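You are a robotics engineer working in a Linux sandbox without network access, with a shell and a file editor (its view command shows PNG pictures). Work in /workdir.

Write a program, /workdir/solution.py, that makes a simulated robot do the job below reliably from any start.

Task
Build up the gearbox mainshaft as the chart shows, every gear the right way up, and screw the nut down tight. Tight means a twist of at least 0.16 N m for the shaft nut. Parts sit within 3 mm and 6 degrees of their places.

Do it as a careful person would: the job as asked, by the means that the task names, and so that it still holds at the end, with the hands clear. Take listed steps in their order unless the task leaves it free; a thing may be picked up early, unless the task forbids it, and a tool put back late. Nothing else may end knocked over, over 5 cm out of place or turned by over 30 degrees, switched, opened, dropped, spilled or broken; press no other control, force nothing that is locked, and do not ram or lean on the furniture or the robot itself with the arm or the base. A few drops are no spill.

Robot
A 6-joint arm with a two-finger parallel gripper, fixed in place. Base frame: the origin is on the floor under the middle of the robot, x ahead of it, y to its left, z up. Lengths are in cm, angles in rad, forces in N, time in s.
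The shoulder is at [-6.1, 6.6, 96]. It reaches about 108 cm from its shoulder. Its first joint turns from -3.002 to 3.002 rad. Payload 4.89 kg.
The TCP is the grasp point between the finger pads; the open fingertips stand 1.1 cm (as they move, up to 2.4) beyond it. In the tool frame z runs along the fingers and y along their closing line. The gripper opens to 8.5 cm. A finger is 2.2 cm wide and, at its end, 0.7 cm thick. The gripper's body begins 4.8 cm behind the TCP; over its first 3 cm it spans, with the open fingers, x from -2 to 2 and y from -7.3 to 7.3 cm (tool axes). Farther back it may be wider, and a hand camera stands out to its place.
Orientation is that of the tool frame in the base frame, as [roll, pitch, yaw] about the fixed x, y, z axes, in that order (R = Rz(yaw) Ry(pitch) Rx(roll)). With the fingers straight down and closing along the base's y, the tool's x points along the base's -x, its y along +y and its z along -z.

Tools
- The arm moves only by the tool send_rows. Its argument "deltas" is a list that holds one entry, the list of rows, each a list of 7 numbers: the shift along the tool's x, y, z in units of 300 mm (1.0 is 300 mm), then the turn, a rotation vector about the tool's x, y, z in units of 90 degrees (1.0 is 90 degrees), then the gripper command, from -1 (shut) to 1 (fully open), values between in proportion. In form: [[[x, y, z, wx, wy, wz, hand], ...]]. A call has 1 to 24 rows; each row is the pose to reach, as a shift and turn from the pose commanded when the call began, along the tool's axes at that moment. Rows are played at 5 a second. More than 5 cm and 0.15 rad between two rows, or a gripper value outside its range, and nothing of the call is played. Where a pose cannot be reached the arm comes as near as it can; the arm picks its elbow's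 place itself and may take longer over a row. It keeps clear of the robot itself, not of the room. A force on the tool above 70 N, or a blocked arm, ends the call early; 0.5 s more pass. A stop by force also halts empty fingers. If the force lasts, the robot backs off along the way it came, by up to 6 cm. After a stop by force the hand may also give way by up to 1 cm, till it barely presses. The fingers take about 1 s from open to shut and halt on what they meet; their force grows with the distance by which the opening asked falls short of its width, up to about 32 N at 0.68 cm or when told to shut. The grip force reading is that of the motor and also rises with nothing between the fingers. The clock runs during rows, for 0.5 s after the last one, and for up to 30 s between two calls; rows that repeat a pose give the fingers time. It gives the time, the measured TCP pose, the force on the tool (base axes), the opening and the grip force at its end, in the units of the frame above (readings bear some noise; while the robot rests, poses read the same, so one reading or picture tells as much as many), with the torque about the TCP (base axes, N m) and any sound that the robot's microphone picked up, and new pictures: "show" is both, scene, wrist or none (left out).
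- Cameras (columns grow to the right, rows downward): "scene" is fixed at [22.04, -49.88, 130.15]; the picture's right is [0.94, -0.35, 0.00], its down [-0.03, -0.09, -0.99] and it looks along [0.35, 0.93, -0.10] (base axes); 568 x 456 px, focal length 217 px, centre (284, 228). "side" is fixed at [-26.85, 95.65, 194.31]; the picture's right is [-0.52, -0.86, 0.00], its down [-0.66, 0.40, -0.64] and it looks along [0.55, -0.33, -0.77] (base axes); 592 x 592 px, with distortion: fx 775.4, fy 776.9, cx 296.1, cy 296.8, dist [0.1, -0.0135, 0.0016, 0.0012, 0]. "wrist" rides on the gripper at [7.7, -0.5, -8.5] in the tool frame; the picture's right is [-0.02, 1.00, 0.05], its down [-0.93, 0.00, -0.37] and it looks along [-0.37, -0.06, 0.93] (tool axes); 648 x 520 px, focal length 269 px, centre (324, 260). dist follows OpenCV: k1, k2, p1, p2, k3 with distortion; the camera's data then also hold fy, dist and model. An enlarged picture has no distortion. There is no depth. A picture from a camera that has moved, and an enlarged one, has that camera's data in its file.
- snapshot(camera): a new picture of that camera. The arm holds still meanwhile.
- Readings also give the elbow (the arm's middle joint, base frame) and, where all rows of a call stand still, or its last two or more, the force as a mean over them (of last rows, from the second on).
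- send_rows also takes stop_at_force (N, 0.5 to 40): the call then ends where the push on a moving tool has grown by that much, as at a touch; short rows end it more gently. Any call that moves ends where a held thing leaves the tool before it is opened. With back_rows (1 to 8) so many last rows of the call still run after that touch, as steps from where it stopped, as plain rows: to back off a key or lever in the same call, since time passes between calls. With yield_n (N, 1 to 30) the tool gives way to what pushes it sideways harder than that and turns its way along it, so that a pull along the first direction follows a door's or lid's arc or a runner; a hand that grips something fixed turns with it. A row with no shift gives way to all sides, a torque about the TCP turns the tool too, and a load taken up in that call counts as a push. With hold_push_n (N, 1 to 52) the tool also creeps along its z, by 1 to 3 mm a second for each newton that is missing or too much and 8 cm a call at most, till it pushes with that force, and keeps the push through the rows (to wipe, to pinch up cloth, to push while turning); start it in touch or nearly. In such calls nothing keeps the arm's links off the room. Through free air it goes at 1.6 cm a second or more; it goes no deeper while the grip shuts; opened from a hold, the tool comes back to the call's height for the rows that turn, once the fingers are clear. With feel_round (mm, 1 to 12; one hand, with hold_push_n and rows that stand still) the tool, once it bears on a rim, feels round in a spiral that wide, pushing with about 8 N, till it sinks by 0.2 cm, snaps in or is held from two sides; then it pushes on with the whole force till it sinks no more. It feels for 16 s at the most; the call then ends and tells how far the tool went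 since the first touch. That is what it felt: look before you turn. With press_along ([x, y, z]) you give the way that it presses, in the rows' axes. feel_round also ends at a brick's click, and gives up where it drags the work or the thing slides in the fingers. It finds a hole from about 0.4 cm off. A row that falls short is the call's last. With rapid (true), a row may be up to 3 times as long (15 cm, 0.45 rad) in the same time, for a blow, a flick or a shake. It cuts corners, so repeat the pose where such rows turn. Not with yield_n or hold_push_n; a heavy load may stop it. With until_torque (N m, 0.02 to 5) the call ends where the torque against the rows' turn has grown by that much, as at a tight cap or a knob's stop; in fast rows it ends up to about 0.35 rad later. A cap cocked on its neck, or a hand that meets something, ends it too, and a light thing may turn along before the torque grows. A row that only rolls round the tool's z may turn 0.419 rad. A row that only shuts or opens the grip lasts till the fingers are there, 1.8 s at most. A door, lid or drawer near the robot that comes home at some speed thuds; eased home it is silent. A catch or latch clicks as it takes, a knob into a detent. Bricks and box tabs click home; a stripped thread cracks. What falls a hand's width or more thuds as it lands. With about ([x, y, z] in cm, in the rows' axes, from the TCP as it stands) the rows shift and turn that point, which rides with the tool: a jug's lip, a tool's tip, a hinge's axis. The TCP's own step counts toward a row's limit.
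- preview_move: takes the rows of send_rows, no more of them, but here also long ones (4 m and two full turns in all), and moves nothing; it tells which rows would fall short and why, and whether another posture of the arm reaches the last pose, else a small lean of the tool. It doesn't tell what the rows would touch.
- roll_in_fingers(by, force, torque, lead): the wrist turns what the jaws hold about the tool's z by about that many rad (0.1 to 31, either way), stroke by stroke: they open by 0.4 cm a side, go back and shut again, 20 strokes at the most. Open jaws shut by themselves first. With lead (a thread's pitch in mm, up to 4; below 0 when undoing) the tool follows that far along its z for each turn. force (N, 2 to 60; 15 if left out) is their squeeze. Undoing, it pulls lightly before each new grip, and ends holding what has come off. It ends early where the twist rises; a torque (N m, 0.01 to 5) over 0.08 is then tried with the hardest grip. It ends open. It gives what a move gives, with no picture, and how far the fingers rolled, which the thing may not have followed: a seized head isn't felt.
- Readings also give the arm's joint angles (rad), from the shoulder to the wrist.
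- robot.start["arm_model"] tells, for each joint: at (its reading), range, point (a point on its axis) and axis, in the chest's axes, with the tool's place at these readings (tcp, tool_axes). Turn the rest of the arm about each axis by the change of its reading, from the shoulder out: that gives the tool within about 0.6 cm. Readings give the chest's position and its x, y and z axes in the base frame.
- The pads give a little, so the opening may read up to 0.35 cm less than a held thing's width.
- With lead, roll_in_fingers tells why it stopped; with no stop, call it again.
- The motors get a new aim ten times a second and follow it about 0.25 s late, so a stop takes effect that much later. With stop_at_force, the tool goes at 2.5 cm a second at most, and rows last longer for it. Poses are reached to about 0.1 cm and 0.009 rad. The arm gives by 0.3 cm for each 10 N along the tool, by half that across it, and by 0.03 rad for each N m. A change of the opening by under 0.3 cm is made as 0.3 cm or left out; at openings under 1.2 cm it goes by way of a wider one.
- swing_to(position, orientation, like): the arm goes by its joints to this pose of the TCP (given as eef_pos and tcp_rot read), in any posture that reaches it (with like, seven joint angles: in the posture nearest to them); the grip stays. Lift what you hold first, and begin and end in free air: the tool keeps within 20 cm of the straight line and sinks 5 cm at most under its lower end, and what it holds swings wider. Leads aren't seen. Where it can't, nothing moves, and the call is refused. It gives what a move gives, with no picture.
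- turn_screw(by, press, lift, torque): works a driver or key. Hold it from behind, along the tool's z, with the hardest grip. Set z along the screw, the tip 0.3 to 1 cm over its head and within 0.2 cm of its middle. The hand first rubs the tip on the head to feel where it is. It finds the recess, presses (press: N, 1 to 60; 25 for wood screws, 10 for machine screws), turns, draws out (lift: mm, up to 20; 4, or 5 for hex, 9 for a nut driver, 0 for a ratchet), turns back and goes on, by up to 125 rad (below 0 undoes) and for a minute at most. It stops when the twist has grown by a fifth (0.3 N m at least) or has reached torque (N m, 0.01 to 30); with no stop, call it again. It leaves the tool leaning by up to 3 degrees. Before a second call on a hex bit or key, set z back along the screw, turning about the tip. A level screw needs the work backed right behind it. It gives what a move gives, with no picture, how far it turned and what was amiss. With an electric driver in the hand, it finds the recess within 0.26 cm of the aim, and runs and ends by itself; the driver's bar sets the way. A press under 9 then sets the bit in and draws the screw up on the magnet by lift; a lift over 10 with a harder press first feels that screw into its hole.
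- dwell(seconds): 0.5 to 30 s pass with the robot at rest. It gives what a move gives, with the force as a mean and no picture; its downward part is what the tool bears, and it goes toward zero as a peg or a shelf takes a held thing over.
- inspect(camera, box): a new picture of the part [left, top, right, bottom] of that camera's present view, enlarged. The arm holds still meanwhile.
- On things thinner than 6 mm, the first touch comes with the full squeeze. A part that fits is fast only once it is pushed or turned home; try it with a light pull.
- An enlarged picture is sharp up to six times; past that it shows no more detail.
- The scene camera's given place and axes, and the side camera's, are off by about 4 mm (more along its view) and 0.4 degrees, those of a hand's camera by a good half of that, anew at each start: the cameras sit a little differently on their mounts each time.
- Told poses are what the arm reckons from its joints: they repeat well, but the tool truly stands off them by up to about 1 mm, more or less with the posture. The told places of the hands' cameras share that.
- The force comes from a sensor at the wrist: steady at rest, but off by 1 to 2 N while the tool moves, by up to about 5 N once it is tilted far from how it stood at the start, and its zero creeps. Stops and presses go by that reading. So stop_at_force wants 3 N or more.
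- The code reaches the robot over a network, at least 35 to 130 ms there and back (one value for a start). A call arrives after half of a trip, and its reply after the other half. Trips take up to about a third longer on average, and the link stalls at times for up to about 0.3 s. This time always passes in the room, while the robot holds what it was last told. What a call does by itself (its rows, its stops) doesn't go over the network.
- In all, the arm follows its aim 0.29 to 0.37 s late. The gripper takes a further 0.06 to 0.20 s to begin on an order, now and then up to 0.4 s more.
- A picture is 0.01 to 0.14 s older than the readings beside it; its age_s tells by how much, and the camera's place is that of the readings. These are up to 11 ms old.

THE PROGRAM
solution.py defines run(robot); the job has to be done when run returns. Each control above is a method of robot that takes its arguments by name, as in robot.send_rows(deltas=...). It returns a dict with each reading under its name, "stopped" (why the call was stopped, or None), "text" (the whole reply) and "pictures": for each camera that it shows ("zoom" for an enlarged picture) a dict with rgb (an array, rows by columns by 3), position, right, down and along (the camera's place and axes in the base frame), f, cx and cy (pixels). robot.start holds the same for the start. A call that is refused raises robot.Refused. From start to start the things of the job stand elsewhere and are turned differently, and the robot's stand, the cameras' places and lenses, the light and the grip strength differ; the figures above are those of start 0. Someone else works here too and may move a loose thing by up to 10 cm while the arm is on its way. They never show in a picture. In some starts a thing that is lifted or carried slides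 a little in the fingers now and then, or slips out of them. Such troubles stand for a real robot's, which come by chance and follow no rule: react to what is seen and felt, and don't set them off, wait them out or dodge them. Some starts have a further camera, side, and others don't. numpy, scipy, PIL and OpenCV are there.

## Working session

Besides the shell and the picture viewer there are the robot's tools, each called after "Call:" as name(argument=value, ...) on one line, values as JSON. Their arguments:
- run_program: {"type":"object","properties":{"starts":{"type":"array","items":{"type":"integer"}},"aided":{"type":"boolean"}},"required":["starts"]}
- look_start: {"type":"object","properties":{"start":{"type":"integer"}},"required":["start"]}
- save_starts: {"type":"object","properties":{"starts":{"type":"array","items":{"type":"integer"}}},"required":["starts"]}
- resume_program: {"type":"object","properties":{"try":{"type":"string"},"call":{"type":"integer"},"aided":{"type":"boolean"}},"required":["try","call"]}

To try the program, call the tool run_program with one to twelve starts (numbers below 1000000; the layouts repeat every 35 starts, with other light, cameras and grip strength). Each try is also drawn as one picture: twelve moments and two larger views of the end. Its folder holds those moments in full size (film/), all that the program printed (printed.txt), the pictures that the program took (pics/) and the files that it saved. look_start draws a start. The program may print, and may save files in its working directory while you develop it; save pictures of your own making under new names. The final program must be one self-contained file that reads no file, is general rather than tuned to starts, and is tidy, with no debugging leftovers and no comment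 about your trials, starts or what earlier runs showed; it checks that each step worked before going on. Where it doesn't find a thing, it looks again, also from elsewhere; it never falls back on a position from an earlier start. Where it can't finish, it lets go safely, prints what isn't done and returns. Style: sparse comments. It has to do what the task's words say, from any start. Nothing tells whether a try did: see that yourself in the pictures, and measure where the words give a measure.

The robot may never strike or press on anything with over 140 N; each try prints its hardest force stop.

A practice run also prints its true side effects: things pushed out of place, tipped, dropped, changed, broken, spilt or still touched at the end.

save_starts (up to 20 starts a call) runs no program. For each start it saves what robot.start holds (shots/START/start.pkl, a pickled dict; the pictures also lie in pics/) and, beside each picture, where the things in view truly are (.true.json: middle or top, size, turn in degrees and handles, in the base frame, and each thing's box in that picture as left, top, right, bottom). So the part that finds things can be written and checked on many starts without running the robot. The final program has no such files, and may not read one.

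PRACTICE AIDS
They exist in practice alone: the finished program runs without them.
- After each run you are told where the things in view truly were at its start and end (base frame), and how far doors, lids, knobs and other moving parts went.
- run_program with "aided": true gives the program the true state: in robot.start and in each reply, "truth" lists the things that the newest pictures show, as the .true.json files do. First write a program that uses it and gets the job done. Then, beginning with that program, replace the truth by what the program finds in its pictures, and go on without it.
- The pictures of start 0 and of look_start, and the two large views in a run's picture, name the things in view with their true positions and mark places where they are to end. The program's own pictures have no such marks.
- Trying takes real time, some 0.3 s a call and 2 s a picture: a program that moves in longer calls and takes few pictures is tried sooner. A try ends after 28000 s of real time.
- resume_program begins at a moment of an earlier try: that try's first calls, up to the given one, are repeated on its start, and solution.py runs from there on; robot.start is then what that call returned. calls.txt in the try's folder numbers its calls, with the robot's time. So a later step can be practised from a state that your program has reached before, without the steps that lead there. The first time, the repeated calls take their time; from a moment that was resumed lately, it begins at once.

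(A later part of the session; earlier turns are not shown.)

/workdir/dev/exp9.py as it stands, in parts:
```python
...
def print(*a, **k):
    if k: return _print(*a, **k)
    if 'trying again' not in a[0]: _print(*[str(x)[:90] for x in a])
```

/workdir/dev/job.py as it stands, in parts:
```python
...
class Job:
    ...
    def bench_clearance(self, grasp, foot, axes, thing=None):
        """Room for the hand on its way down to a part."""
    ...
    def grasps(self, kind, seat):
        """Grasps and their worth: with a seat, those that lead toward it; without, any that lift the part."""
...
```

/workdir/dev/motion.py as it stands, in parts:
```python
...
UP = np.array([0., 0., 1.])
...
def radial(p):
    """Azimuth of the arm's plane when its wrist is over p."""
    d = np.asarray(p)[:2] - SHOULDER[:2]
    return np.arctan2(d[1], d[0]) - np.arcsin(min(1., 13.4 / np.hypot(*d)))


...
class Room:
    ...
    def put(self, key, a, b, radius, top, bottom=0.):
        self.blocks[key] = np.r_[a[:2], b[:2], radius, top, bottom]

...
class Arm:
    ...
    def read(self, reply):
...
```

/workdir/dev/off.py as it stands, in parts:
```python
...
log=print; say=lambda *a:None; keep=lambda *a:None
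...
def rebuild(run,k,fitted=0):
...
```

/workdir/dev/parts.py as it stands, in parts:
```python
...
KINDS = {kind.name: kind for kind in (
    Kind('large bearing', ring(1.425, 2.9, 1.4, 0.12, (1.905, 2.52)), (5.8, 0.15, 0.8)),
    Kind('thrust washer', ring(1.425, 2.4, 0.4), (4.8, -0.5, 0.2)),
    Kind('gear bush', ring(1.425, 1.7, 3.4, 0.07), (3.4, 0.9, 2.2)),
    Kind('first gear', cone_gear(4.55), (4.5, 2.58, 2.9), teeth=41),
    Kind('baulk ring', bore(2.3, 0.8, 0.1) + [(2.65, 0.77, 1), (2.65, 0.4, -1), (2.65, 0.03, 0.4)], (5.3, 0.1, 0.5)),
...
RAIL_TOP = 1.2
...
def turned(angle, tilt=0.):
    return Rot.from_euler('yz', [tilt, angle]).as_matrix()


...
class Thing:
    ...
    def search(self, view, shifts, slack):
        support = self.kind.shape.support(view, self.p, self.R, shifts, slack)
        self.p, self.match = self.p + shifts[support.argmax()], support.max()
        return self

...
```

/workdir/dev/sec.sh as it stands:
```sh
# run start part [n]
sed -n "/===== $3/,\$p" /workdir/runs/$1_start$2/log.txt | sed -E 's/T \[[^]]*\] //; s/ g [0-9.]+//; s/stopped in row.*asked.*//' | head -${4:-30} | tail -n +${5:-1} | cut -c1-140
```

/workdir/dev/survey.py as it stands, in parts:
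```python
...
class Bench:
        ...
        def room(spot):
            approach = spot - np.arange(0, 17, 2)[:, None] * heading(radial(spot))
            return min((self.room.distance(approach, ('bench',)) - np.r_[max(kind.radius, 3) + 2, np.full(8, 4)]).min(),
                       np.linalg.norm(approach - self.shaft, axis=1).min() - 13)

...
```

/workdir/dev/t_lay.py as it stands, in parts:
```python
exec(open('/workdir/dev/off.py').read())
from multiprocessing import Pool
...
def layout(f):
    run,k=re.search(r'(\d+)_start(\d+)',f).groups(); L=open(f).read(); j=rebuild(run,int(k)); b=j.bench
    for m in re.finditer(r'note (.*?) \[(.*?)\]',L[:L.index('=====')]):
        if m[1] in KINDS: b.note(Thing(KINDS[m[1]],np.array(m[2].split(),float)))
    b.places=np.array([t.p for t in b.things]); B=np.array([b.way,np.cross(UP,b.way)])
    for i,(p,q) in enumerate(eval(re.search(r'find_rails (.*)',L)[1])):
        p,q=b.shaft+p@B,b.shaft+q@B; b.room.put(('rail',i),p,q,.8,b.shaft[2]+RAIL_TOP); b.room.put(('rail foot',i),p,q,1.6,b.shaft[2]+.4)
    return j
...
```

Call:
run_program(starts=[90,91,92,93,94,95,96,97,98,99,100,101])

```text
start 90: the program ran to its end; ended at 1264 s after 574 calls; force stops 0; side effects: none; picture: runs/033_start90/film.png
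truly, at the start (base frame, cm): large bearing middle [14.5, 48.4, 74.5], turned 57.0 degrees; thrust washer middle [-1.2, 68.4, 75.2], turned -44.0 degrees; gear bush middle [24.2, 75.5, 75.5], turned 2.0 degrees; first gear middle [23.7, 61.1, 75.5], turned 25.0 degrees; baulk ring middle [64.0, 36.8, 74.2], turned 92.0 degrees; synchro hub middle [48.4, 43.9, 74.7], turned -140.0 degrees; baulk ring middle [6.4, 62.5, 74.2], turned -28.0 degrees; gear bush middle [-5.9, 81.7, 75.5], turned 173.0 degrees; second gear middle [34.3, 33.7, 75.5], turned -5.0 degrees; thrust washer middle [4.8, 74.8, 75.2], turned -42.0 degrees; third gear middle [45.0, 27.5, 74.9], turned -55.0 degrees; wide spacer middle [61.3, 58.9, 74.6], turned -42.0 degrees; fourth gear middle [25.3, 46.6, 74.9], turned -40.0 degrees; blue shim middle [8.3, 78.5, 75.2], turned -55.0 degrees; small bearing middle [44.7, 54.7, 74.4], turned 106.0 degrees; narrow spacer middle [14.6, 69.4, 74.3], turned 58.0 degrees
truly, at the end (base frame, cm): large bearing middle [33.2, 52.0, 78.9], turned 41.0 degrees; first gear middle [33.2, 52.0, 81.7], turned 12.0 degrees; synchro hub middle [33.2, 52.1, 84.0], turned -103.0 degrees; second gear middle [33.2, 52.1, 86.3], turned 19.0 degrees; third gear middle [33.2, 52.0, 89.5], turned -24.0 degrees; fourth gear middle [33.2, 52.1, 93.3], turned -42.0 degrees; small bearing middle [33.2, 52.0, 95.4], turned -42.0 degrees; narrow spacer middle [33.2, 52.1, 96.5], turned 42.0 degrees; fifth gear middle [33.2, 52.0, 98.1], turned -149.0 degrees; lock washer middle [33.2, 52.1, 99.4], turned -34.0 degrees; shaft nut middle [33.2, 52.1, 100.4], turned 139.0 degrees
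blue shim: it is not in the fingers; trying again
The mainshaft is built up and its nut is tight.

start 91: the program ran to its end; ended at 1280 s after 564 calls; force stops 0; side effects: none; picture: runs/033_start91/film.png
truly, at the start (base frame, cm): large bearing middle [57.1, 62.8, 75.2], turned -56.0 degrees; thrust washer middle [23.7, 69.0, 75.9], turned -44.0 degrees; gear bush middle [74.9, 53.6, 76.2], turned -124.0 degrees; first gear middle [62.6, 42.5, 76.2], turned -36.0 degrees; baulk ring middle [88.9, 15.1, 74.9], turned -90.0 degrees; synchro hub middle [35.2, 72.7, 75.4], turned 8.0 degrees; baulk ring middle [69.6, 18.4, 74.9], turned -156.0 degrees; gear bush middle [80.8, 35.4, 76.2], turned -8.0 degrees; second gear middle [70.0, 28.8, 76.2], turned 179.0 degrees; thrust washer middle [28.5, 75.0, 75.9], turned -47.0 degrees; third gear middle [43.8, 55.4, 75.6], turned -170.0 degrees; wide spacer middle [83.2, 50.9, 75.3], turned 55.0 degrees; fourth gear middle [35.8, 49.9, 75.6], turned 92.0 degrees; blue shim middle [33.4, 79.5, 75.9], turned -44.0 degrees; small bearing middle [47.2, 37.3, 75.1], turned 19.0 degrees; narrow spacer middle [54.4, 31.5, 75.0], turned 50.0 degrees
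truly, at the end (base frame, cm): large bearing middle [56.3, 50.8, 79.6], turned 41.0 degrees; first gear middle [56.3, 50.8, 82.4], turned -28.0 degrees; synchro hub middle [56.3, 50.8, 84.7], turned -60.0 degrees; second gear middle [56.3, 50.8, 87.0], turned -159.0 degrees; third gear middle [56.3, 50.8, 90.2], turned -94.0 degrees; fourth gear middle [56.3, 50.7, 94.0], turned 82.0 degrees; small bearing middle [56.3, 50.7, 96.1], turned 25.0 degrees; fifth gear middle [56.3, 50.7, 98.8], turned 117.0 degrees; lock washer middle [56.3, 50.8, 100.1], turned -47.0 degrees; shaft nut middle [56.3, 50.8, 101.1], turned -56.0 degrees
third gear: it is not in the fingers; trying again
shaft nut: it is not in the fingers; trying again
The mainshaft is built up and its nut is tight.

start 92: the program ran to its end; ended at 1247 s after 542 calls; force stops 0; side effects: none; picture: runs/033_start92/film.png
truly, at the start (base frame, cm): large bearing middle [42.4, 55.7, 75.2], turned -143.0 degrees; thrust washer middle [42.7, 75.1, 75.9], turned -78.0 degrees; gear bush middle [84.9, 27.1, 76.2], turned 92.0 degrees; first gear middle [59.8, 52.6, 76.2], turned -49.0 degrees; baulk ring middle [41.9, 82.4, 74.9], turned -109.0 degrees; synchro hub middle [46.0, 63.9, 75.4], turned -151.0 degrees; baulk ring middle [68.9, -5.0, 74.9], turned -159.0 degrees; gear bush middle [50.7, 87.1, 76.2], turned -27.0 degrees; second gear middle [61.5, 28.4, 76.2], turned -63.0 degrees; thrust washer middle [51.6, 77.2, 75.9], turned -80.0 degrees; third gear middle [74.6, 17.0, 75.6], turned -59.0 degrees; wide spacer middle [69.0, 27.0, 75.3], turned 117.0 degrees; fourth gear middle [56.2, 16.0, 75.6], turned -161.0 degrees; blue shim middle [57.8, 78.4, 75.9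], turned -78.0 degrees; small bearing middle [44.5, 40.8, 75.1], turned -141.0 degrees; narrow spacer middle [63.5, 71.1, 75.0], turned 173.0 degrees
truly, at the end (base frame, cm): large bearing middle [61.2, 41.7, 79.6], turned -163.0 degrees; thrust washer middle [61.2, 41.8, 88.9], turned -66.0 degrees; gear bush middle [61.3, 41.7, 82.4], turned 100.0 degrees; first gear middle [61.2, 41.7, 82.4], turned -42.0 degrees; baulk ring middle [61.2, 41.7, 83.7], turned -155.0 degrees; synchro hub middle [61.2, 41.8, 84.7], turned -173.0 degrees; baulk ring middle [61.3, 41.7, 85.7], turned -116.0 degrees; gear bush middle [61.3, 41.8, 87.0], turned -35.0 degrees; second gear middle [61.3, 41.8, 87.0], turned -73.0 degrees; thrust washer middle [61.2, 41.7, 80.5], turned -71.0 degrees; third gear middle [61.2, 41.8, 90.2], turned -43.0 degrees; wide spacer middle [61.2, 41.7, 92.1], turned 117.0 degrees; fourth gear middle [61.2, 41.8, 94.0], turned -138.0 degrees; blue shim middle [61.2, 41.7, 95.3], turned -65.0 degrees; small bearing middle [61.2, 41.8, 96.1], turned -148.0 degrees; narrow spacer middle [61.2, 41.7, 97.2], turned -169.0 degrees
The mainshaft is built up and its nut is tight.

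start 93: the program ran to its end; ended at 1211 s after 538 calls; force stops 0; side effects: none; picture: runs/033_start93/film.png
truly, at the start (base frame, cm): large bearing middle [35.4, 43.5, 74.3], turned -51.0 degrees; thrust washer middle [8.7, 76.0, 75.0], turned -53.0 degrees; gear bush middle [44.1, 43.2, 75.3], turned -177.0 degrees; first gear middle [35.7, 69.2, 75.3], turned -41.0 degrees; baulk ring middle [30.2, 48.6, 74.0], turned -47.0 degrees; synchro hub middle [25.6, 59.1, 74.5], turned 54.0 degrees; baulk ring middle [12.0, 88.8, 74.0], turned 15.0 degrees; gear bush middle [47.5, 58.4, 75.3], turned -131.0 degrees; second gear middle [44.1, 23.0, 75.3], turned -109.0 degrees; thrust washer middle [21.4, 86.2, 75.0], turned -54.0 degrees; third gear middle [60.9, 55.8, 74.7], turned -25.0 degrees; wide spacer middle [36.2, 36.2, 74.4], turned 44.0 degrees; fourth gear middle [13.3, 63.6, 74.7], turned 109.0 degrees; blue shim middle [13.9, 79.2, 75.0], turned -49.0 degrees; small bearing middle [24.8, 74.2, 74.2], turned -62.0 degrees; narrow spacer middle [28.4, 79.7, 74.1], turned 118.0 degrees
truly, at the end (base frame, cm): large bearing middle [39.6, 53.7, 78.7], turned -18.0 degrees; thrust washer middle [39.7, 53.7, 88.0], turned -48.0 degrees; gear bush middle [39.6, 53.7, 86.1], turned 97.0 degrees; first gear middle [39.6, 53.7, 81.5], turned -52.0 degrees; baulk ring middle [39.6, 53.7, 82.7], turned -51.0 degrees; synchro hub middle [39.6, 53.7, 83.8], turned 54.0 degrees; baulk ring middle [39.6, 53.7, 84.8], turned 11.0 degrees; gear bush middle [39.6, 53.7, 81.5], turned 105.0 degrees; second gear middle [39.6, 53.7, 86.1], turned -77.0 degrees; thrust washer middle [39.7, 53.7, 79.6], turned -52.0 degrees; third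 gear middle [39.6, 53.7, 89.3], turned -21.0 degrees; wide spacer middle [39.7, 53.7, 91.2], turned 56.0 degrees; fourth gear middle [39.6, 53.7, 93.1], turned 83.0 degrees; blue shim middle [39.7, 53.7, 94.4], turned -51.0 degrees; small bearing middle [39.6, 53.7, 95.2], turned -82.0 degrees; narrow spacer middle [39.6, 53.7, 96.3], turned 134.0 degrees
The mainshaft is built up and its nut is tight.

start 94: the program ran to its end; ended at 1274 s after 551 calls; force stops 0; side effects: none; picture: runs/033_start94/film.png
truly, at the start (base frame, cm): large bearing middle [15.9, 57.8, 75.4], turned 111.0 degrees; thrust washer middle [-2.5, 76.4, 76.1], turned -45.0 degrees; gear bush middle [3.4, 72.9, 76.4], turned 124.0 degrees; first gear middle [24.8, 72.9, 76.4], turned 72.0 degrees; baulk ring middle [48.1, 19.0, 75.1], turned -33.0 degrees; synchro hub middle [11.3, 64.0, 75.6], turned 28.0 degrees; baulk ring middle [30.2, 41.1, 75.1], turned -124.0 degrees; gear bush middle [1.9, 97.7, 76.4], turned -38.0 degrees; second gear middle [47.1, 51.4, 76.4], turned -103.0 degrees; thrust washer middle [2.8, 81.0, 76.1], turned -46.0 degrees; third gear middle [55.2, 41.7, 75.8], turned 63.0 degrees; wide spacer middle [21.3, 42.4, 75.5], turned -32.0 degrees; fourth gear middle [58.9, 59.4, 75.8], turned 155.0 degrees; blue shim middle [8.5, 87.3, 76.1], turned -45.0 degrees; small bearing middle [15.9, 78.3, 75.3], turned -77.0 degrees; narrow spacer middle [43.5, 33.4, 75.2], turned -46.0 degrees
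truly, at the end (base frame, cm): large bearing middle [31.1, 58.3, 79.8], turned 71.0 degrees; thrust washer middle [31.1, 58.4, 89.1], turned -42.0 degrees; gear bush middle [31.1, 58.4, 82.6], turned 85.0 degrees; first gear middle [31.1, 58.3, 82.6], turned 61.0 degrees; baulk ring middle [31.1, 58.3, 85.9], turned 14.0 degrees; synchro hub middle [31.1, 58.3, 84.9], turned 8.0 degrees; baulk ring middle [31.1, 58.3, 83.9], turned -113.0 degrees; gear bush middle [31.1, 58.3, 87.2], turned -68.0 degrees; second gear middle [31.1, 58.3, 87.2], turned -103.0 degrees; thrust washer middle [31.1, 58.3, 80.7], turned -40.0 degrees; third gear middle [31.1, 58.3, 90.4], turned 138.0 degrees; wide spacer middle [31.1, 58.3, 92.3], turned -30.0 degrees; fourth gear middle [31.1, 58.3, 94.2], turned 170.0 degrees; blue shim middle [31.1, 58.3, 95.5], turned -48.0 degrees; small bearing middle [31.1, 58.3, 96.3], turned -74.0 degrees; narrow spacer middle [31.1, 58.3, 97.4], turned -18.0 degrees
The mainshaft is built up and its nut is tight.

start 95: the program ran to its end; ended at 1228 s after 527 calls; force stops 0; side effects: none; picture: runs/033_start95/film.png
truly, at the start (base frame, cm): large bearing middle [64.1, -4.9, 75.4], turned -8.0 degrees; thrust washer middle [48.1, 73.7, 76.1], turned -81.0 degrees; gear bush middle [81.2, 41.8, 76.4], turned -164.0 degrees; first gear middle [55.5, 57.3, 76.4], turned -100.0 degrees; baulk ring middle [44.8, 65.1, 75.1], turned -141.0 degrees; synchro hub middle [68.4, 16.2, 75.6], turned 9.0 degrees; baulk ring middle [53.1, 42.0, 75.1], turned -7.0 degrees; gear bush middle [51.2, 50.0, 76.4], turned 27.0 degrees; second gear middle [63.8, 26.1, 76.4], turned 22.0 degrees; thrust washer middle [54.4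, 75.8, 76.1], turned -81.0 degrees; third gear middle [73.9, 26.5, 75.8], turned -155.0 degrees; wide spacer middle [59.9, 9.0, 75.5], turned 39.0 degrees; fourth gear middle [82.6, 25.4, 75.8], turned -90.0 degrees; blue shim middle [62.4, 77.4, 76.1], turned -77.0 degrees; small bearing middle [68.5, 74.8, 75.3], turned 15.0 degrees; narrow spacer middle [70.3, 59.6, 75.2], turned 173.0 degrees
truly, at the end (base frame, cm): large bearing middle [66.4, 40.8, 79.8], turned 33.0 degrees; thrust washer middle [66.4, 40.9, 89.1], turned -75.0 degrees; gear bush middle [66.4, 40.8, 82.6], turned 178.0 degrees; first gear middle [66.4, 40.8, 82.6], turned -116.0 degrees; baulk ring middle [66.4, 40.9, 85.9], turned -165.0 degrees; synchro hub middle [66.4, 40.8, 84.9], turned 65.0 degrees; baulk ring middle [66.4, 40.8, 83.9], turned -13.0 degrees; gear bush middle [66.4, 40.9, 87.2], turned 14.0 degrees; second gear middle [66.4, 40.9, 87.2], turned 33.0 degrees; thrust washer middle [66.4, 40.9, 80.7], turned -73.0 degrees; third gear middle [66.4, 40.8, 90.4], turned -143.0 degrees; wide spacer middle [66.4, 40.8, 92.3], turned 68.0 degrees; fourth gear middle [66.4, 40.8, 94.2], turned -76.0 degrees; blue shim middle [66.4, 40.9, 95.5], turned -63.0 degrees; small bearing middle [66.4, 40.8, 96.3], turned 45.0 degrees; narrow spacer middle [66.4, 40.8, 97.4], turned -141.0 degrees
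The mainshaft is built up and its nut is tight.

start 96: the program ran to its end; ended at 1313 s after 569 calls; force stops 0; side effects: none; picture: runs/033_start96/film.png
truly, at the start (base frame, cm): large bearing middle [72.5, -43.8, 75.7], turned -1.0 degrees; thrust washer middle [85.4, 0.2, 76.4], turned -132.0 degrees; gear bush middle [56.9, -22.4, 76.7], turned -5.0 degrees; first gear middle [71.3, -19.2, 76.7], turned -11.0 degrees; baulk ring middle [44.2, -42.5, 75.4], turned 145.0 degrees; synchro hub middle [53.9, -58.8, 75.9], turned -107.0 degrees; baulk ring middle [81.9, -39.1, 75.4], turned 142.0 degrees; gear bush middle [69.9, -51.6, 76.7], turned 20.0 degrees; second gear middle [57.9, -47.1, 76.7], turned -136.0 degrees; thrust washer middle [91.9, -6.2, 76.4], turned -134.0 degrees; third gear middle [93.5, 8.2, 76.1], turned -100.0 degrees; wide spacer middle [68.8, -60.0, 75.8], turned 151.0 degrees; fourth gear middle [81.5, -12.6, 76.1], turned -38.0 degrees; blue shim middle [96.8, -10.2, 76.4], turned -132.0 degrees; small bearing middle [45.2, -36.0, 75.6], turned 170.0 degrees; narrow spacer middle [56.3, -31.9, 75.5], turned -36.0 degrees
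truly, at the end (base frame, cm): large bearing middle [68.9, -34.2, 80.1], turned -151.0 degrees; thrust washer middle [68.9, -34.2, 89.4], turned -135.0 degrees; gear bush middle [68.9, -34.2, 82.9], turned -8.0 degrees; first gear middle [68.9, -34.2, 82.9], turned -22.0 degrees; baulk ring middle [69.0, -34.1, 86.2], turned -173.0 degrees; synchro hub middle [68.9, -34.2, 85.2], turned -78.0 degrees; baulk ring middle [68.8, -34.2, 84.1], turned 41.0 degrees; gear bush middle [68.9, -34.2, 87.5], turned 28.0 degrees; second gear middle [68.9, -34.2, 87.5], turned -121.0 degrees; thrust washer middle [68.9, -34.1, 81.0], turned -133.0 degrees; third gear middle [68.9, -34.1, 90.7], turned -136.0 degrees; wide spacer middle [68.9, -34.2, 92.6], turned 163.0 degrees; fourth gear middle [68.9, -34.1, 94.5], turned -58.0 degrees; blue shim middle [68.9, -34.2, 95.8], turned -153.0 degrees; small bearing middle [68.9, -34.2, 96.6], turned -171.0 degrees; narrow spacer middle [68.9, -34.2, 97.7], turned -31.0 degrees
blue shim: there is no room to get at it; trying again
The mainshaft is built up and its nut is tight.

start 97: the program ran to its end; ended at 1311 s after 594 calls; force stops 0; side effects: none; picture: runs/033_start97/film.png
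truly, at the start (base frame, cm): large bearing middle [56.8, 44.9, 74.4], turned -85.0 degrees; thrust washer middle [61.0, 61.6, 75.1], turned -83.0 degrees; gear bush middle [74.8, 48.8, 75.4], turned 94.0 degrees; first gear middle [92.7, 23.3, 75.4], turned 138.0 degrees; baulk ring middle [58.6, 71.8, 74.1], turned 16.0 degrees; synchro hub middle [76.5, 7.9, 74.6], turned -54.0 degrees; baulk ring middle [68.9, 50.0, 74.1], turned -86.0 degrees; gear bush middle [76.9, 17.1, 75.4], turned -143.0 degrees; second gear middle [104.8, 15.8, 75.4], turned 15.0 degrees; thrust washer middle [68.4, 62.7, 75.1], turned -77.0 degrees; third gear middle [75.4, 39.9, 74.8], turned -164.0 degrees; wide spacer middle [65.5, 3.5, 74.5], turned -40.0 degrees; fourth gear middle [89.2, 14.9, 74.8], turned -158.0 degrees; blue shim middle [76.4, 63.5, 75.1], turned -83.0 degrees; small bearing middle [65.7, 15.9, 74.3], turned 5.0 degrees; narrow spacer middle [69.0, -16.2, 74.2], turned -106.0 degrees
truly, at the end (base frame, cm): large bearing middle [76.4, 26.7, 78.8], turned -104.0 degrees; first gear middle [76.4, 26.7, 81.6], turned 91.0 degrees; synchro hub middle [76.4, 26.7, 83.9], turned -40.0 degrees; second gear middle [76.4, 26.7, 86.2], turned 3.0 degrees; third gear middle [76.4, 26.7, 89.4], turned -132.0 degrees; wide spacer middle [76.4, 26.7, 91.3], turned 8.0 degrees; fourth gear middle [76.4, 26.7, 93.2], turned -176.0 degrees; blue shim middle [76.4, 26.7, 94.5], turned -79.0 degrees; small bearing middle [76.4, 26.7, 95.3], turned 13.0 degrees; narrow spacer middle [76.4, 26.7, 96.4], turned -72.0 degrees; fifth gear middle [76.4, 26.7, 98.0], turned -132.0 degrees; lock washer middle [76.4, 26.7, 99.3], turned -71.0 degrees; shaft nut middle [76.4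, 26.7, 100.3], turned -140.0 degrees
first gear: it is not in the fingers; trying again
wide spacer: it is not in the fingers; trying again
fourth gear: it is not in the fingers; trying again
The mainshaft is built up and its nut is tight.

start 98: the program ran to its end; ended at 1184 s after 530 calls; force stops 0; side effects: none; picture: runs/033_start98/film.png
truly, at the start (base frame, cm): large bearing middle [54.6, 54.2, 74.1], turned -139.0 degrees; thrust washer middle [18.0, 55.0, 74.8], turned -38.0 degrees; gear bush middle [38.9, 36.5, 75.1], turned -49.0 degrees; first gear middle [63.2, 29.3, 75.1], turned -46.0 degrees; baulk ring middle [71.3, 23.5, 73.8], turned -74.0 degrees; synchro hub middle [58.7, 18.9, 74.3], turned -80.0 degrees; baulk ring middle [22.1, 72.0, 73.8], turned -47.0 degrees; gear bush middle [43.3, 57.9, 75.1], turned -142.0 degrees; second gear middle [74.7, 43.6, 75.1], turned -43.0 degrees; thrust washer middle [22.9, 61.4, 74.8], turned -38.0 degrees; third gear middle [67.4, 14.5, 74.5], turned -51.0 degrees; wide spacer middle [55.1, 25.5, 74.2], turned -78.0 degrees; fourth gear middle [36.7, 48.6, 74.5], turned 140.0 degrees; blue shim middle [27.5, 67.3, 74.8], turned -38.0 degrees; small bearing middle [6.9, 59.8, 74.0], turned -148.0 degrees; narrow spacer middle [37.1, 30.4, 73.9], turned -159.0 degrees
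truly, at the end (base frame, cm): large bearing middle [53.7, 41.5, 78.5], turned -141.0 degrees; thrust washer middle [53.7, 41.6, 87.8], turned -67.0 degrees; gear bush middle [53.7, 41.5, 81.3], turned -52.0 degrees; first gear middle [53.6, 41.5, 81.3], turned -32.0 degrees; baulk ring middle [53.6, 41.6, 82.6], turned -19.0 degrees; synchro hub middle [53.7, 41.5, 83.6], turned -22.0 degrees; baulk ring middle [53.7, 41.6, 84.6], turned -134.0 degrees; gear bush middle [53.6, 41.5, 85.9], turned -145.0 degrees; second gear middle [53.6, 41.5, 85.9], turned -57.0 degrees; thrust washer middle [53.7, 41.6, 79.4], turned -65.0 degrees; third gear middle [53.6, 41.5, 89.1], turned -23.0 degrees; wide spacer middle [53.7, 41.5, 91.0], turned -62.0 degrees; fourth gear middle [53.6, 41.5, 92.9], turned 125.0 degrees; blue shim middle [53.7, 41.5, 94.2], turned -55.0 degrees; small bearing middle [53.7, 41.6, 95.0], turned 165.0 degrees; narrow spacer middle [53.7, 41.6, 96.1], turned -157.0 degrees
The mainshaft is built up and its nut is tight.

start 99: the program ran to its end; ended at 1341 s after 624 calls; force stops 0; side effects: none; picture: runs/033_start99/film.png
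truly, at the start (base frame, cm): large bearing middle [48.3, 46.2, 75.0], turned 42.0 degrees; thrust washer middle [-7.9, 73.3, 75.7], turned -25.0 degrees; gear bush middle [1.2, 66.3, 76.0], turned -92.0 degrees; first gear middle [51.6, 70.5, 76.0], turned -40.0 degrees; baulk ring middle [38.6, 48.9, 74.7], turned -65.0 degrees; synchro hub middle [68.6, 43.7, 75.2], turned 155.0 degrees; baulk ring middle [29.8, 74.1, 74.7], turned 128.0 degrees; gear bush middle [13.1, 71.6, 76.0], turned -60.0 degrees; second gear middle [41.1, 60.2, 76.0], turned -103.0 degrees; thrust washer middle [-4.5, 79.8, 75.7], turned -36.0 degrees; third gear middle [57.5, 55.5, 75.4], turned -10.0 degrees; wide spacer middle [32.1, 40.8, 75.1], turned -128.0 degrees; fourth gear middle [6.8, 62.5, 75.4], turned -89.0 degrees; blue shim middle [0.1, 86.1, 75.7], turned -32.0 degrees; small bearing middle [-9.2, 89.5, 74.9], turned 159.0 degrees; narrow spacer middle [38.3, 38.3, 74.8], turned -26.0 degrees
truly, at the end (base frame, cm): large bearing middle [28.7, 62.9, 79.4], turned 37.0 degrees; first gear middle [28.7, 62.9, 82.2], turned -51.0 degrees; baulk ring middle [28.7, 62.9, 85.5], turned -36.0 degrees; synchro hub middle [28.7, 62.9, 84.5], turned -178.0 degrees; second gear middle [28.6, 62.9, 86.8], turned -162.0 degrees; third gear middle [28.7, 62.9, 90.0], turned 11.0 degrees; fourth gear middle [28.7, 62.9, 93.8], turned -51.0 degrees; small bearing middle [28.7, 62.9, 95.9], turned 154.0 degrees; narrow spacer middle [28.7, 63.0, 97.0], turned -1.0 degrees; fifth gear middle [28.7, 62.9, 98.6], turned 99.0 degrees; lock washer middle [28.7, 62.9, 99.9], turned -23.0 degrees; shaft nut middle [28.7, 62.9, 100.9], turned -92.0 degrees
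baulk ring: it is not in the fingers; trying again
fourth gear: it is not in the fingers; trying again
fourth gear: it is not in the fingers; trying again
small bearing: it is not in the fingers; trying again
The mainshaft is built up and its nut is tight.

start 100: the program ran to its end; ended at 1224 s after 547 calls; force stops 0; side effects: none; picture: runs/033_start100/film.png
truly, at the start (base frame, cm): large bearing middle [40.0, 32.2, 74.9], turned -134.0 degrees; thrust washer middle [7.6, 74.1, 75.6], turned -53.0 degrees; gear bush middle [19.1, 62.4, 75.9], turned -71.0 degrees; first gear middle [47.8, 57.1, 75.9], turned 180.0 degrees; baulk ring middle [28.8, 41.1, 74.6], turned 32.0 degrees; synchro hub middle [32.6, 63.4, 75.1], turned 93.0 degrees; baulk ring middle [45.4, 15.7, 74.6], turned -132.0 degrees; gear bush middle [63.1, 36.6, 75.9], turned -149.0 degrees; second gear middle [46.8, 26.5, 75.9], turned -54.0 degrees; thrust washer middle [14.0, 78.9, 75.6], turned -53.0 degrees; third gear middle [21.9, 71.3, 75.3], turned -21.0 degrees; wide spacer middle [51.3, 32.6, 75.0], turned 0.0 degrees; fourth gear middle [22.2, 48.4, 75.3], turned -16.0 degrees; blue shim middle [20.0, 83.3, 75.6], turned -53.0 degrees; small bearing middle [36.8, 76.3, 74.8], turned -132.0 degrees; narrow spacer middle [62.7, 49.2, 74.7], turned -68.0 degrees
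truly, at the end (base frame, cm): large bearing middle [38.1, 51.3, 79.3], turned -87.0 degrees; first gear middle [38.2, 51.3, 82.1], turned 126.0 degrees; synchro hub middle [38.1, 51.4, 84.4], turned 131.0 degrees; second gear middle [38.1, 51.3, 86.7], turned -25.0 degrees; third gear middle [38.1, 51.4, 89.9], turned -42.0 degrees; wide spacer middle [38.2, 51.3, 91.8], turned 23.0 degrees; fourth gear middle [38.1, 51.3, 93.7], turned -26.0 degrees; blue shim middle [38.1, 51.3, 95.0], turned -44.0 degrees; small bearing middle [38.1, 51.4, 95.8], turned -142.0 degrees; narrow spacer middle [38.2, 51.4, 96.9], turned -53.0 degrees; fifth gear middle [38.2, 51.3, 98.5], turned 142.0 degrees; lock washer middle [38.2, 51.3, 99.8], turned -38.0 degrees; shaft nut middle [38.2, 51.4, 100.9], turned -45.0 degrees
small bearing: it is not in the fingers; trying again
The mainshaft is built up and its nut is tight.

start 101: the program ran to its end; ended at 1300 s after 550 calls; force stops 0; side effects: none; picture: runs/033_start101/film.png
truly, at the start (base frame, cm): large bearing middle [49.8, 74.3, 74.9], turned -139.0 degrees; thrust washer middle [26.7, 75.8, 75.6], turned -53.0 degrees; gear bush middle [28.6, 65.9, 75.9], turned 57.0 degrees; first gear middle [55.0, 66.9, 75.9], turned 23.0 degrees; baulk ring middle [77.5, 36.5, 74.6], turned 111.0 degrees; synchro hub middle [60.3, 29.4, 75.1], turned -66.0 degrees; baulk ring middle [70.8, 31.3, 74.6], turned 72.0 degrees; gear bush middle [48.7, 49.2, 75.9], turned -130.0 degrees; second gear middle [61.8, 39.5, 75.9], turned -81.0 degrees; thrust washer middle [32.5, 79.7, 75.6], turned -49.0 degrees; third gear middle [67.3, 56.9, 75.3], turned -60.0 degrees; wide spacer middle [82.7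, 28.3, 75.0], turned 35.0 degrees; fourth gear middle [38.4, 55.9, 75.3], turned -54.0 degrees; blue shim middle [38.7, 85.1, 75.6], turned -53.0 degrees; small bearing middle [61.9, 20.3, 74.8], turned -178.0 degrees; narrow spacer middle [26.5, 87.9, 74.7], turned -107.0 degrees
truly, at the end (base frame, cm): large bearing middle [56.9, 53.1, 79.3], turned -83.0 degrees; thrust washer middle [57.0, 53.1, 88.6], turned -60.0 degrees; gear bush middle [56.9, 53.1, 86.7], turned 32.0 degrees; first gear middle [57.0, 53.1, 82.1], turned 13.0 degrees; baulk ring middle [56.9, 53.1, 85.4], turned 121.0 degrees; synchro hub middle [56.9, 53.1, 84.4], turned -46.0 degrees; baulk ring middle [57.0, 53.1, 83.3], turned 23.0 degrees; gear bush middle [57.0, 53.1, 82.1], turned -133.0 degrees; second gear middle [56.9, 53.1, 86.7], turned -41.0 degrees; thrust washer middle [56.9, 53.1, 80.2], turned -53.0 degrees; third gear middle [56.9, 53.1, 89.9], turned 162.0 degrees; wide spacer middle [57.0, 53.1, 91.8], turned 60.0 degrees; fourth gear middle [56.9, 53.1, 93.7], turned -65.0 degrees; blue shim middle [56.9, 53.1, 95.0], turned -73.0 degrees; small bearing middle [57.0, 53.1, 95.8], turned -150.0 degrees; narrow spacer middle [56.9, 53.1, 96.9], turned -140.0 degrees
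The mainshaft is built up and its nut is tight.
```

```bash
cd /workdir; python3 dev/drops.py 033; sh dev/sec.sh 033 96 'blue shim' 30 | cut -c1-200; grep -h "measure_shaft\|find_chart\|find_rails" runs/033_start96/log.txt; grep -l "hardest press\|leant\|would meet" runs/033*/log.txt runs/033*/printed.txt; grep -h SEATED runs/033*/log.txt | awk '{print $NF}' | sort -n | head -30 | tr '\n' ' '; echo; grep -h "  look " runs/033*/log.txt | awk '{print $NF}' | sort -n | head -10 | tr '\n' ' '; grep -h "fit_shaft" runs/033*/log.txt | awk '{print $NF}' | tr '\n' ' '
```

```text
100 [19 parts 1 drops] smabea21.0 !..s. | shanut26.9 rrr.
101 [19 parts 0 drops] thigea14.6 gLs. | shanut26.9 gLsrrr.
90 [19 parts 1 drops] blushi20.6 !..sgLs. | shanut26.9 rrr.
91 [19 parts 2 drops] thigea14.6 !..s. | shanut26.9 !srrr.
92 [19 parts 0 drops] shanut26.9 rrr.
93 [19 parts 0 drops] shanut26.9 rrr.
94 [19 parts 0 drops] shanut26.9 gLsrrr.
95 [19 parts 0 drops] shanut26.9 rrr.
96 [19 parts 0 drops] larbea4.4 gLs. | blushi20.6 s. | shanut26.9 gLsrrr.
97 [19 parts 2 drops] firgea6.2 ls. | widspa16.8 !..s. | fougea18.4 !..s. | shanut26.9 rrr.
98 [19 parts 0 drops] shanut26.9 rrr.
99 [19 parts 4 drops] baurin8.75 !..s. | fougea18.4 !..sF!..s. | smabea21.0 !..s. | shanut26.9 rrr.
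 846.5 ===== blue shim 20.6
 846.5 SETBACK there is no room to get at it
 846.5 ===== blue shim 20.6
 860.8 size_up [ 96.93 -10.03  74.93] blue shim [ 96.72 -10.17  76.16] tilt 1 m 0.64 e 0.89
 860.8 note blue shim [ 96.72 -10.17  76.16] tilt 1 m 0.64 e 0.89
 860.8   grasp lean 35 low -0.45 turn 2 free 0.35 world 35 roll 1 direct
 866.7   look [ 0.08 -0.01 -0.02] m 0.85 
 870.7    down [-0.04 -0.    0.03] | F [ 0.6  1.  -0.2] w 5.04
 872.4    shut | F [0.5 1.1 0. ] w 3.82
 874.6    lifted | F [ 0.4  1.2 -1.2] w 3.82
 874.6   in hand [ 0.17 -0.04 -0.05] tilt 0.2 m 0.70  
 881.2   in hand [-0.03  0.01 -0.  ] tilt 0.3 m 0.73  
 887.2    sank z 22.58 off [ 0.13 -0.02] | F [0.2 1.2 0.2] w 3.82
 887.2   in hand [0.01 0.04 0.03] tilt 0.4 m 0.73  
 889.7     probe +0.53 at +0.599 [-2.12  0.52 -0.8 ]
 891.5     probe -0.35 at -0.200 [ 0.46  0.26 -0.57]
 892.8     probe -0.45 at -0.296 [ 1.59  1.08 -0.74]
 892.8   felt 0.151 play 0.447 of 0.425
 896.5    sank z 22.05 off [0.07 0.04] | F [ 0.3  1.4 -0.1] w 3.82
 900.9    STOP z 21.04 off [0.07 0.04] | F [0.8 1.4 1.3] w 3.82 
 906.2   SEATED [ 0.02 -0.04  0.  ] m 0.81 
 906.2 ===== small bearing 21.0
 906.2   grasp lean 35 low 0.15 turn 0 free 3.76 world 35 roll 0 direct
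 909.9   look [ 0.09 -0.1   0.01] m 0.85 
 914.0    down [ 0.03  0.02 -0.01] | F [0.3 0.9 0.6] w 5.87
 915.9    shut | F [0.2 1.3 1. ] w 4.68
 917.4    lifted | F [ 0.5  1.1 -0.9] w 4.68
 922.3   in hand [ 0.04 -0.01  0.03] tilt -0.1 m 0.86  
 928.6    sank z 22.63 off [0.09 0.01] | F [ 0.4  1.5 -0.5] w 4.68
 928.6   in hand [ 0.02 -0.04 -0.03] tilt -0.2 m 0.86  
  42.5 find_chart [ 90.82 -39.45  74.93] rel [19.74 10.99] angle -3
  42.5 measure_shaft True [68.865, -34.117, 74.927] [0.7343, -0.6788, -0.0] [-0.21104, 0.04016, -0.28441, 0.00431, 0.00325, -0.00181]
 118.7 survey find_rails [[[-15.4, 36.2], [5.0, 36.2]], [[-6.2, -34.4], [1.6, -34.4]]]
0.04 0.06 0.06 0.14 0.15 0.15 0.16 0.16 0.17 0.17 0.18 0.19 0.20 0.20 0.20 0.21 0.22 0.23 0.71 0.72 0.74 0.74 0.74 0.75 0.75 0.76 0.76 0.76 0.76 0.77 
0.71 0.71 0.73 0.74 0.75 0.75 0.75 0.76 0.76 0.76 0.67 0.66 0.68 0.63 0.61 0.63 0.61 0.65 0.62 0.64 0.58 0.55 
```

View /workdir/runs/033_start99/film.png

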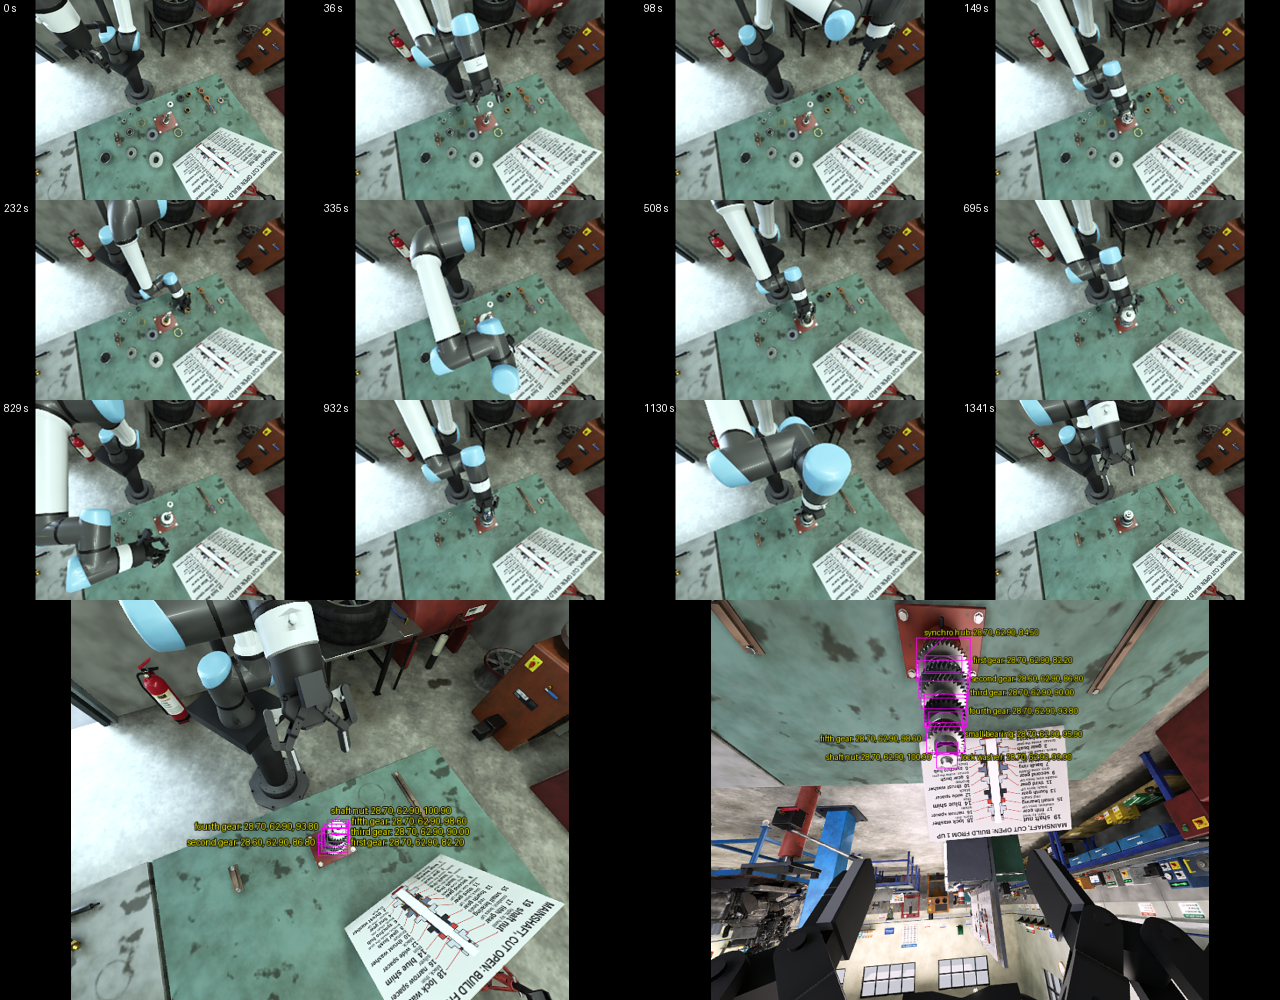

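```bash
cd /workdir && cat dev/t_lay.py; grep "note blue\|note thrust" runs/033_start96/log.txt; cat > /tmp/g.py <<'E'
exec(open('/workdir/dev/off.py').read())
j=rebuild('033',96,13); b=j.bench; S=b.shaft; way=b.way; arm=j.arm
for k,ends in enumerate([[[-15.4, 36.2], [5.0, 36.2]], [[-6.2, -34.4], [1.6, -34.4]]]):
    a,c=(S+e[0]*way+e[1]*np.cross(UP,way) for e in ends)
    b.room.put(('rail',k),a,c,.8,S[2]+RAIL_TOP); b.room.put(('rail foot',k),a,c,1.6,S[2]+.4)
P=np.array(re.search(r'note blue shim \[(.*?)\]',open('/workdir/runs/033_start96/log.txt').read())[1].split(),float)
K=KINDS['blue shim']; print((P-S)@way,(P-S)@np.cross(UP,way), np.degrees(radial(P)-np.arctan2(way[1],way[0])))
for seat in (20.6,None):
  for g,w in j.grasps(K,seat):
    print(seat,'%.0f %.2f'%(np.degrees(g.lean),g.low),' '.join('%5.2f'%j.bench_clearance(g,P,turned(radial(P)+np.radians(s))) for s in range(-63,30,7)))
E
python3 /tmp/g.py
```

```text
exec(open('/workdir/dev/off.py').read())
from multiprocessing import Pool
cv2.setNumThreads(1)
def layout(f):
    run,k=re.search(r'(\d+)_start(\d+)',f).groups(); L=open(f).read(); j=rebuild(run,int(k)); b=j.bench
    for m in re.finditer(r'note (.*?) \[(.*?)\]',L[:L.index('=====')]):
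        if m[1] in KINDS: b.note(Thing(KINDS[m[1]],np.array(m[2].split(),float)))
    b.places=np.array([t.p for t in b.things]); B=np.array([b.way,np.cross(UP,b.way)])
    for i,(p,q) in enumerate(eval(re.search(r'find_rails (.*)',L)[1])):
        p,q=b.shaft+p@B,b.shaft+q@B; b.room.put(('rail',i),p,q,.8,b.shaft[2]+RAIL_TOP); b.room.put(('rail foot',i),p,q,1.6,b.shaft[2]+.4)
    return j
def work(f):
    globals()['log']=lambda *a:None
    j=layout(f); b=j.bench; out=[]
    for n,s in CHART:
        T=sorted((t for t in b.things if t.kind.name==n),key=lambda t:np.linalg.norm(t.p-b.shaft))
        if not T: out.append('?'+n); continue
        t,plan,direct=j.choose_part(T,s)
        if not direct: out.append(n+(' staged' if plan else ' NONE'))
        b.forget(t); b.add_to_stack(KINDS[n],s)
    return '%s: %s'%(f.split('/')[-2][9:],', '.join(out))
if __name__=='__main__':
    F={}
    for f in sorted(glob.glob('/workdir/runs/*/log.txt')):
        L=open(f).read()
        if '=====' in L and 'find_rails' in L and 'find_chart' in L and 'measure_shaft True' in L: F[int(re.search(r'start(\d+)',f)[1])%35]=f
    print(' | '.join(Pool(2).map(work,[F[k] for k in sorted(F)])))
 101.0 note blue shim [ 96.71 -10.18  76.11] tilt 1 m 0.78 e 1.21
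 101.0 note thrust washer [91.79 -6.16 76.08] tilt 1 m 0.81 e 1.39
 101.0 note thrust washer [85.24  0.25 76.08] tilt 1 m 0.78 e 1.31
 118.7 note blue shim [ 97.11 -10.23  74.93] tilt 1 m 0.78 e 0.41
 860.8 note blue shim [ 96.72 -10.17  76.16] tilt 1 m 0.64 e 0.89
4.198147900000002 36.4781251 27.905933388933327
20.6 25 -0.45  0.16  0.29  0.33  0.33  0.33  0.33  0.34  0.35  0.34  0.34  0.33  0.33  0.23  0.09
20.6 30 -0.45  0.19  0.30  0.33  0.33  0.33  0.33  0.34  0.34  0.33  0.33  0.33  0.33  0.24  0.18
20.6 35 -0.45  0.17  0.32  0.33  0.33  0.33  0.33  0.33  0.33  0.33  0.33  0.33  0.33  0.27 -0.02
20.6 38 -0.45  0.17  0.33  0.33  0.33  0.33  0.33  0.33  0.33  0.33  0.33  0.33  0.33  0.29 -0.54
20.6 40 -0.45  0.17  0.33  0.33  0.33  0.33  0.33  0.33  0.33  0.33  0.33  0.33  0.33  0.30 -0.76
20.6 42 -0.45  0.17  0.33  0.33  0.33  0.33  0.33  0.33  0.33  0.33  0.33  0.33  0.33  0.31 -1.03
20.6 44 -0.45  0.18  0.33  0.33  0.33  0.33  0.33  0.33  0.33  0.33  0.33  0.33  0.33  0.33 -1.31
20.6 46 -0.45  0.19  0.33  0.33  0.33  0.33  0.33  0.33  0.33  0.33  0.33  0.33  0.33  0.27 -1.46
None 0 0.03 -1.00 -1.00 -1.00 -1.00 -1.00 -1.00 -1.00 -1.00 -1.00 -1.00 -1.00 -1.00 -1.00 -1.00
None 0 0.03 -1.00 -1.00 -1.00  0.35  0.60  0.81  0.75  0.65  0.56  0.36  0.07  0.01  0.01  0.01
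None 0 0.03 -1.00 -1.00 -1.00 -1.00 -1.00 -1.00 -1.00 -1.00 -1.00 -1.00 -1.00 -1.00 -1.00 -1.00
None 15 0.03  0.31  0.46  0.59  0.69  0.77  0.81  0.78  0.70  0.61  0.53  0.46  0.41  0.38  0.30
None 15 0.03  0.01  0.18  0.37  0.55  0.70  0.81  0.82  0.76  0.68  0.62  0.53  0.30  0.06  0.01
None 15 0.03  0.65  0.74  0.80  0.81  0.81  0.81  0.77  0.69  0.60  0.51  0.43  0.36  0.31  0.28
None 30 0.03  0.42  0.55  0.66  0.74  0.79  0.81  0.81  0.75  0.67  0.61  0.55  0.46  0.39  0.33
None 46 0.03  0.48  0.60  0.70  0.76  0.81  0.81  0.81  0.76  0.69  0.60  0.51  0.43  0.28 -1.44
```

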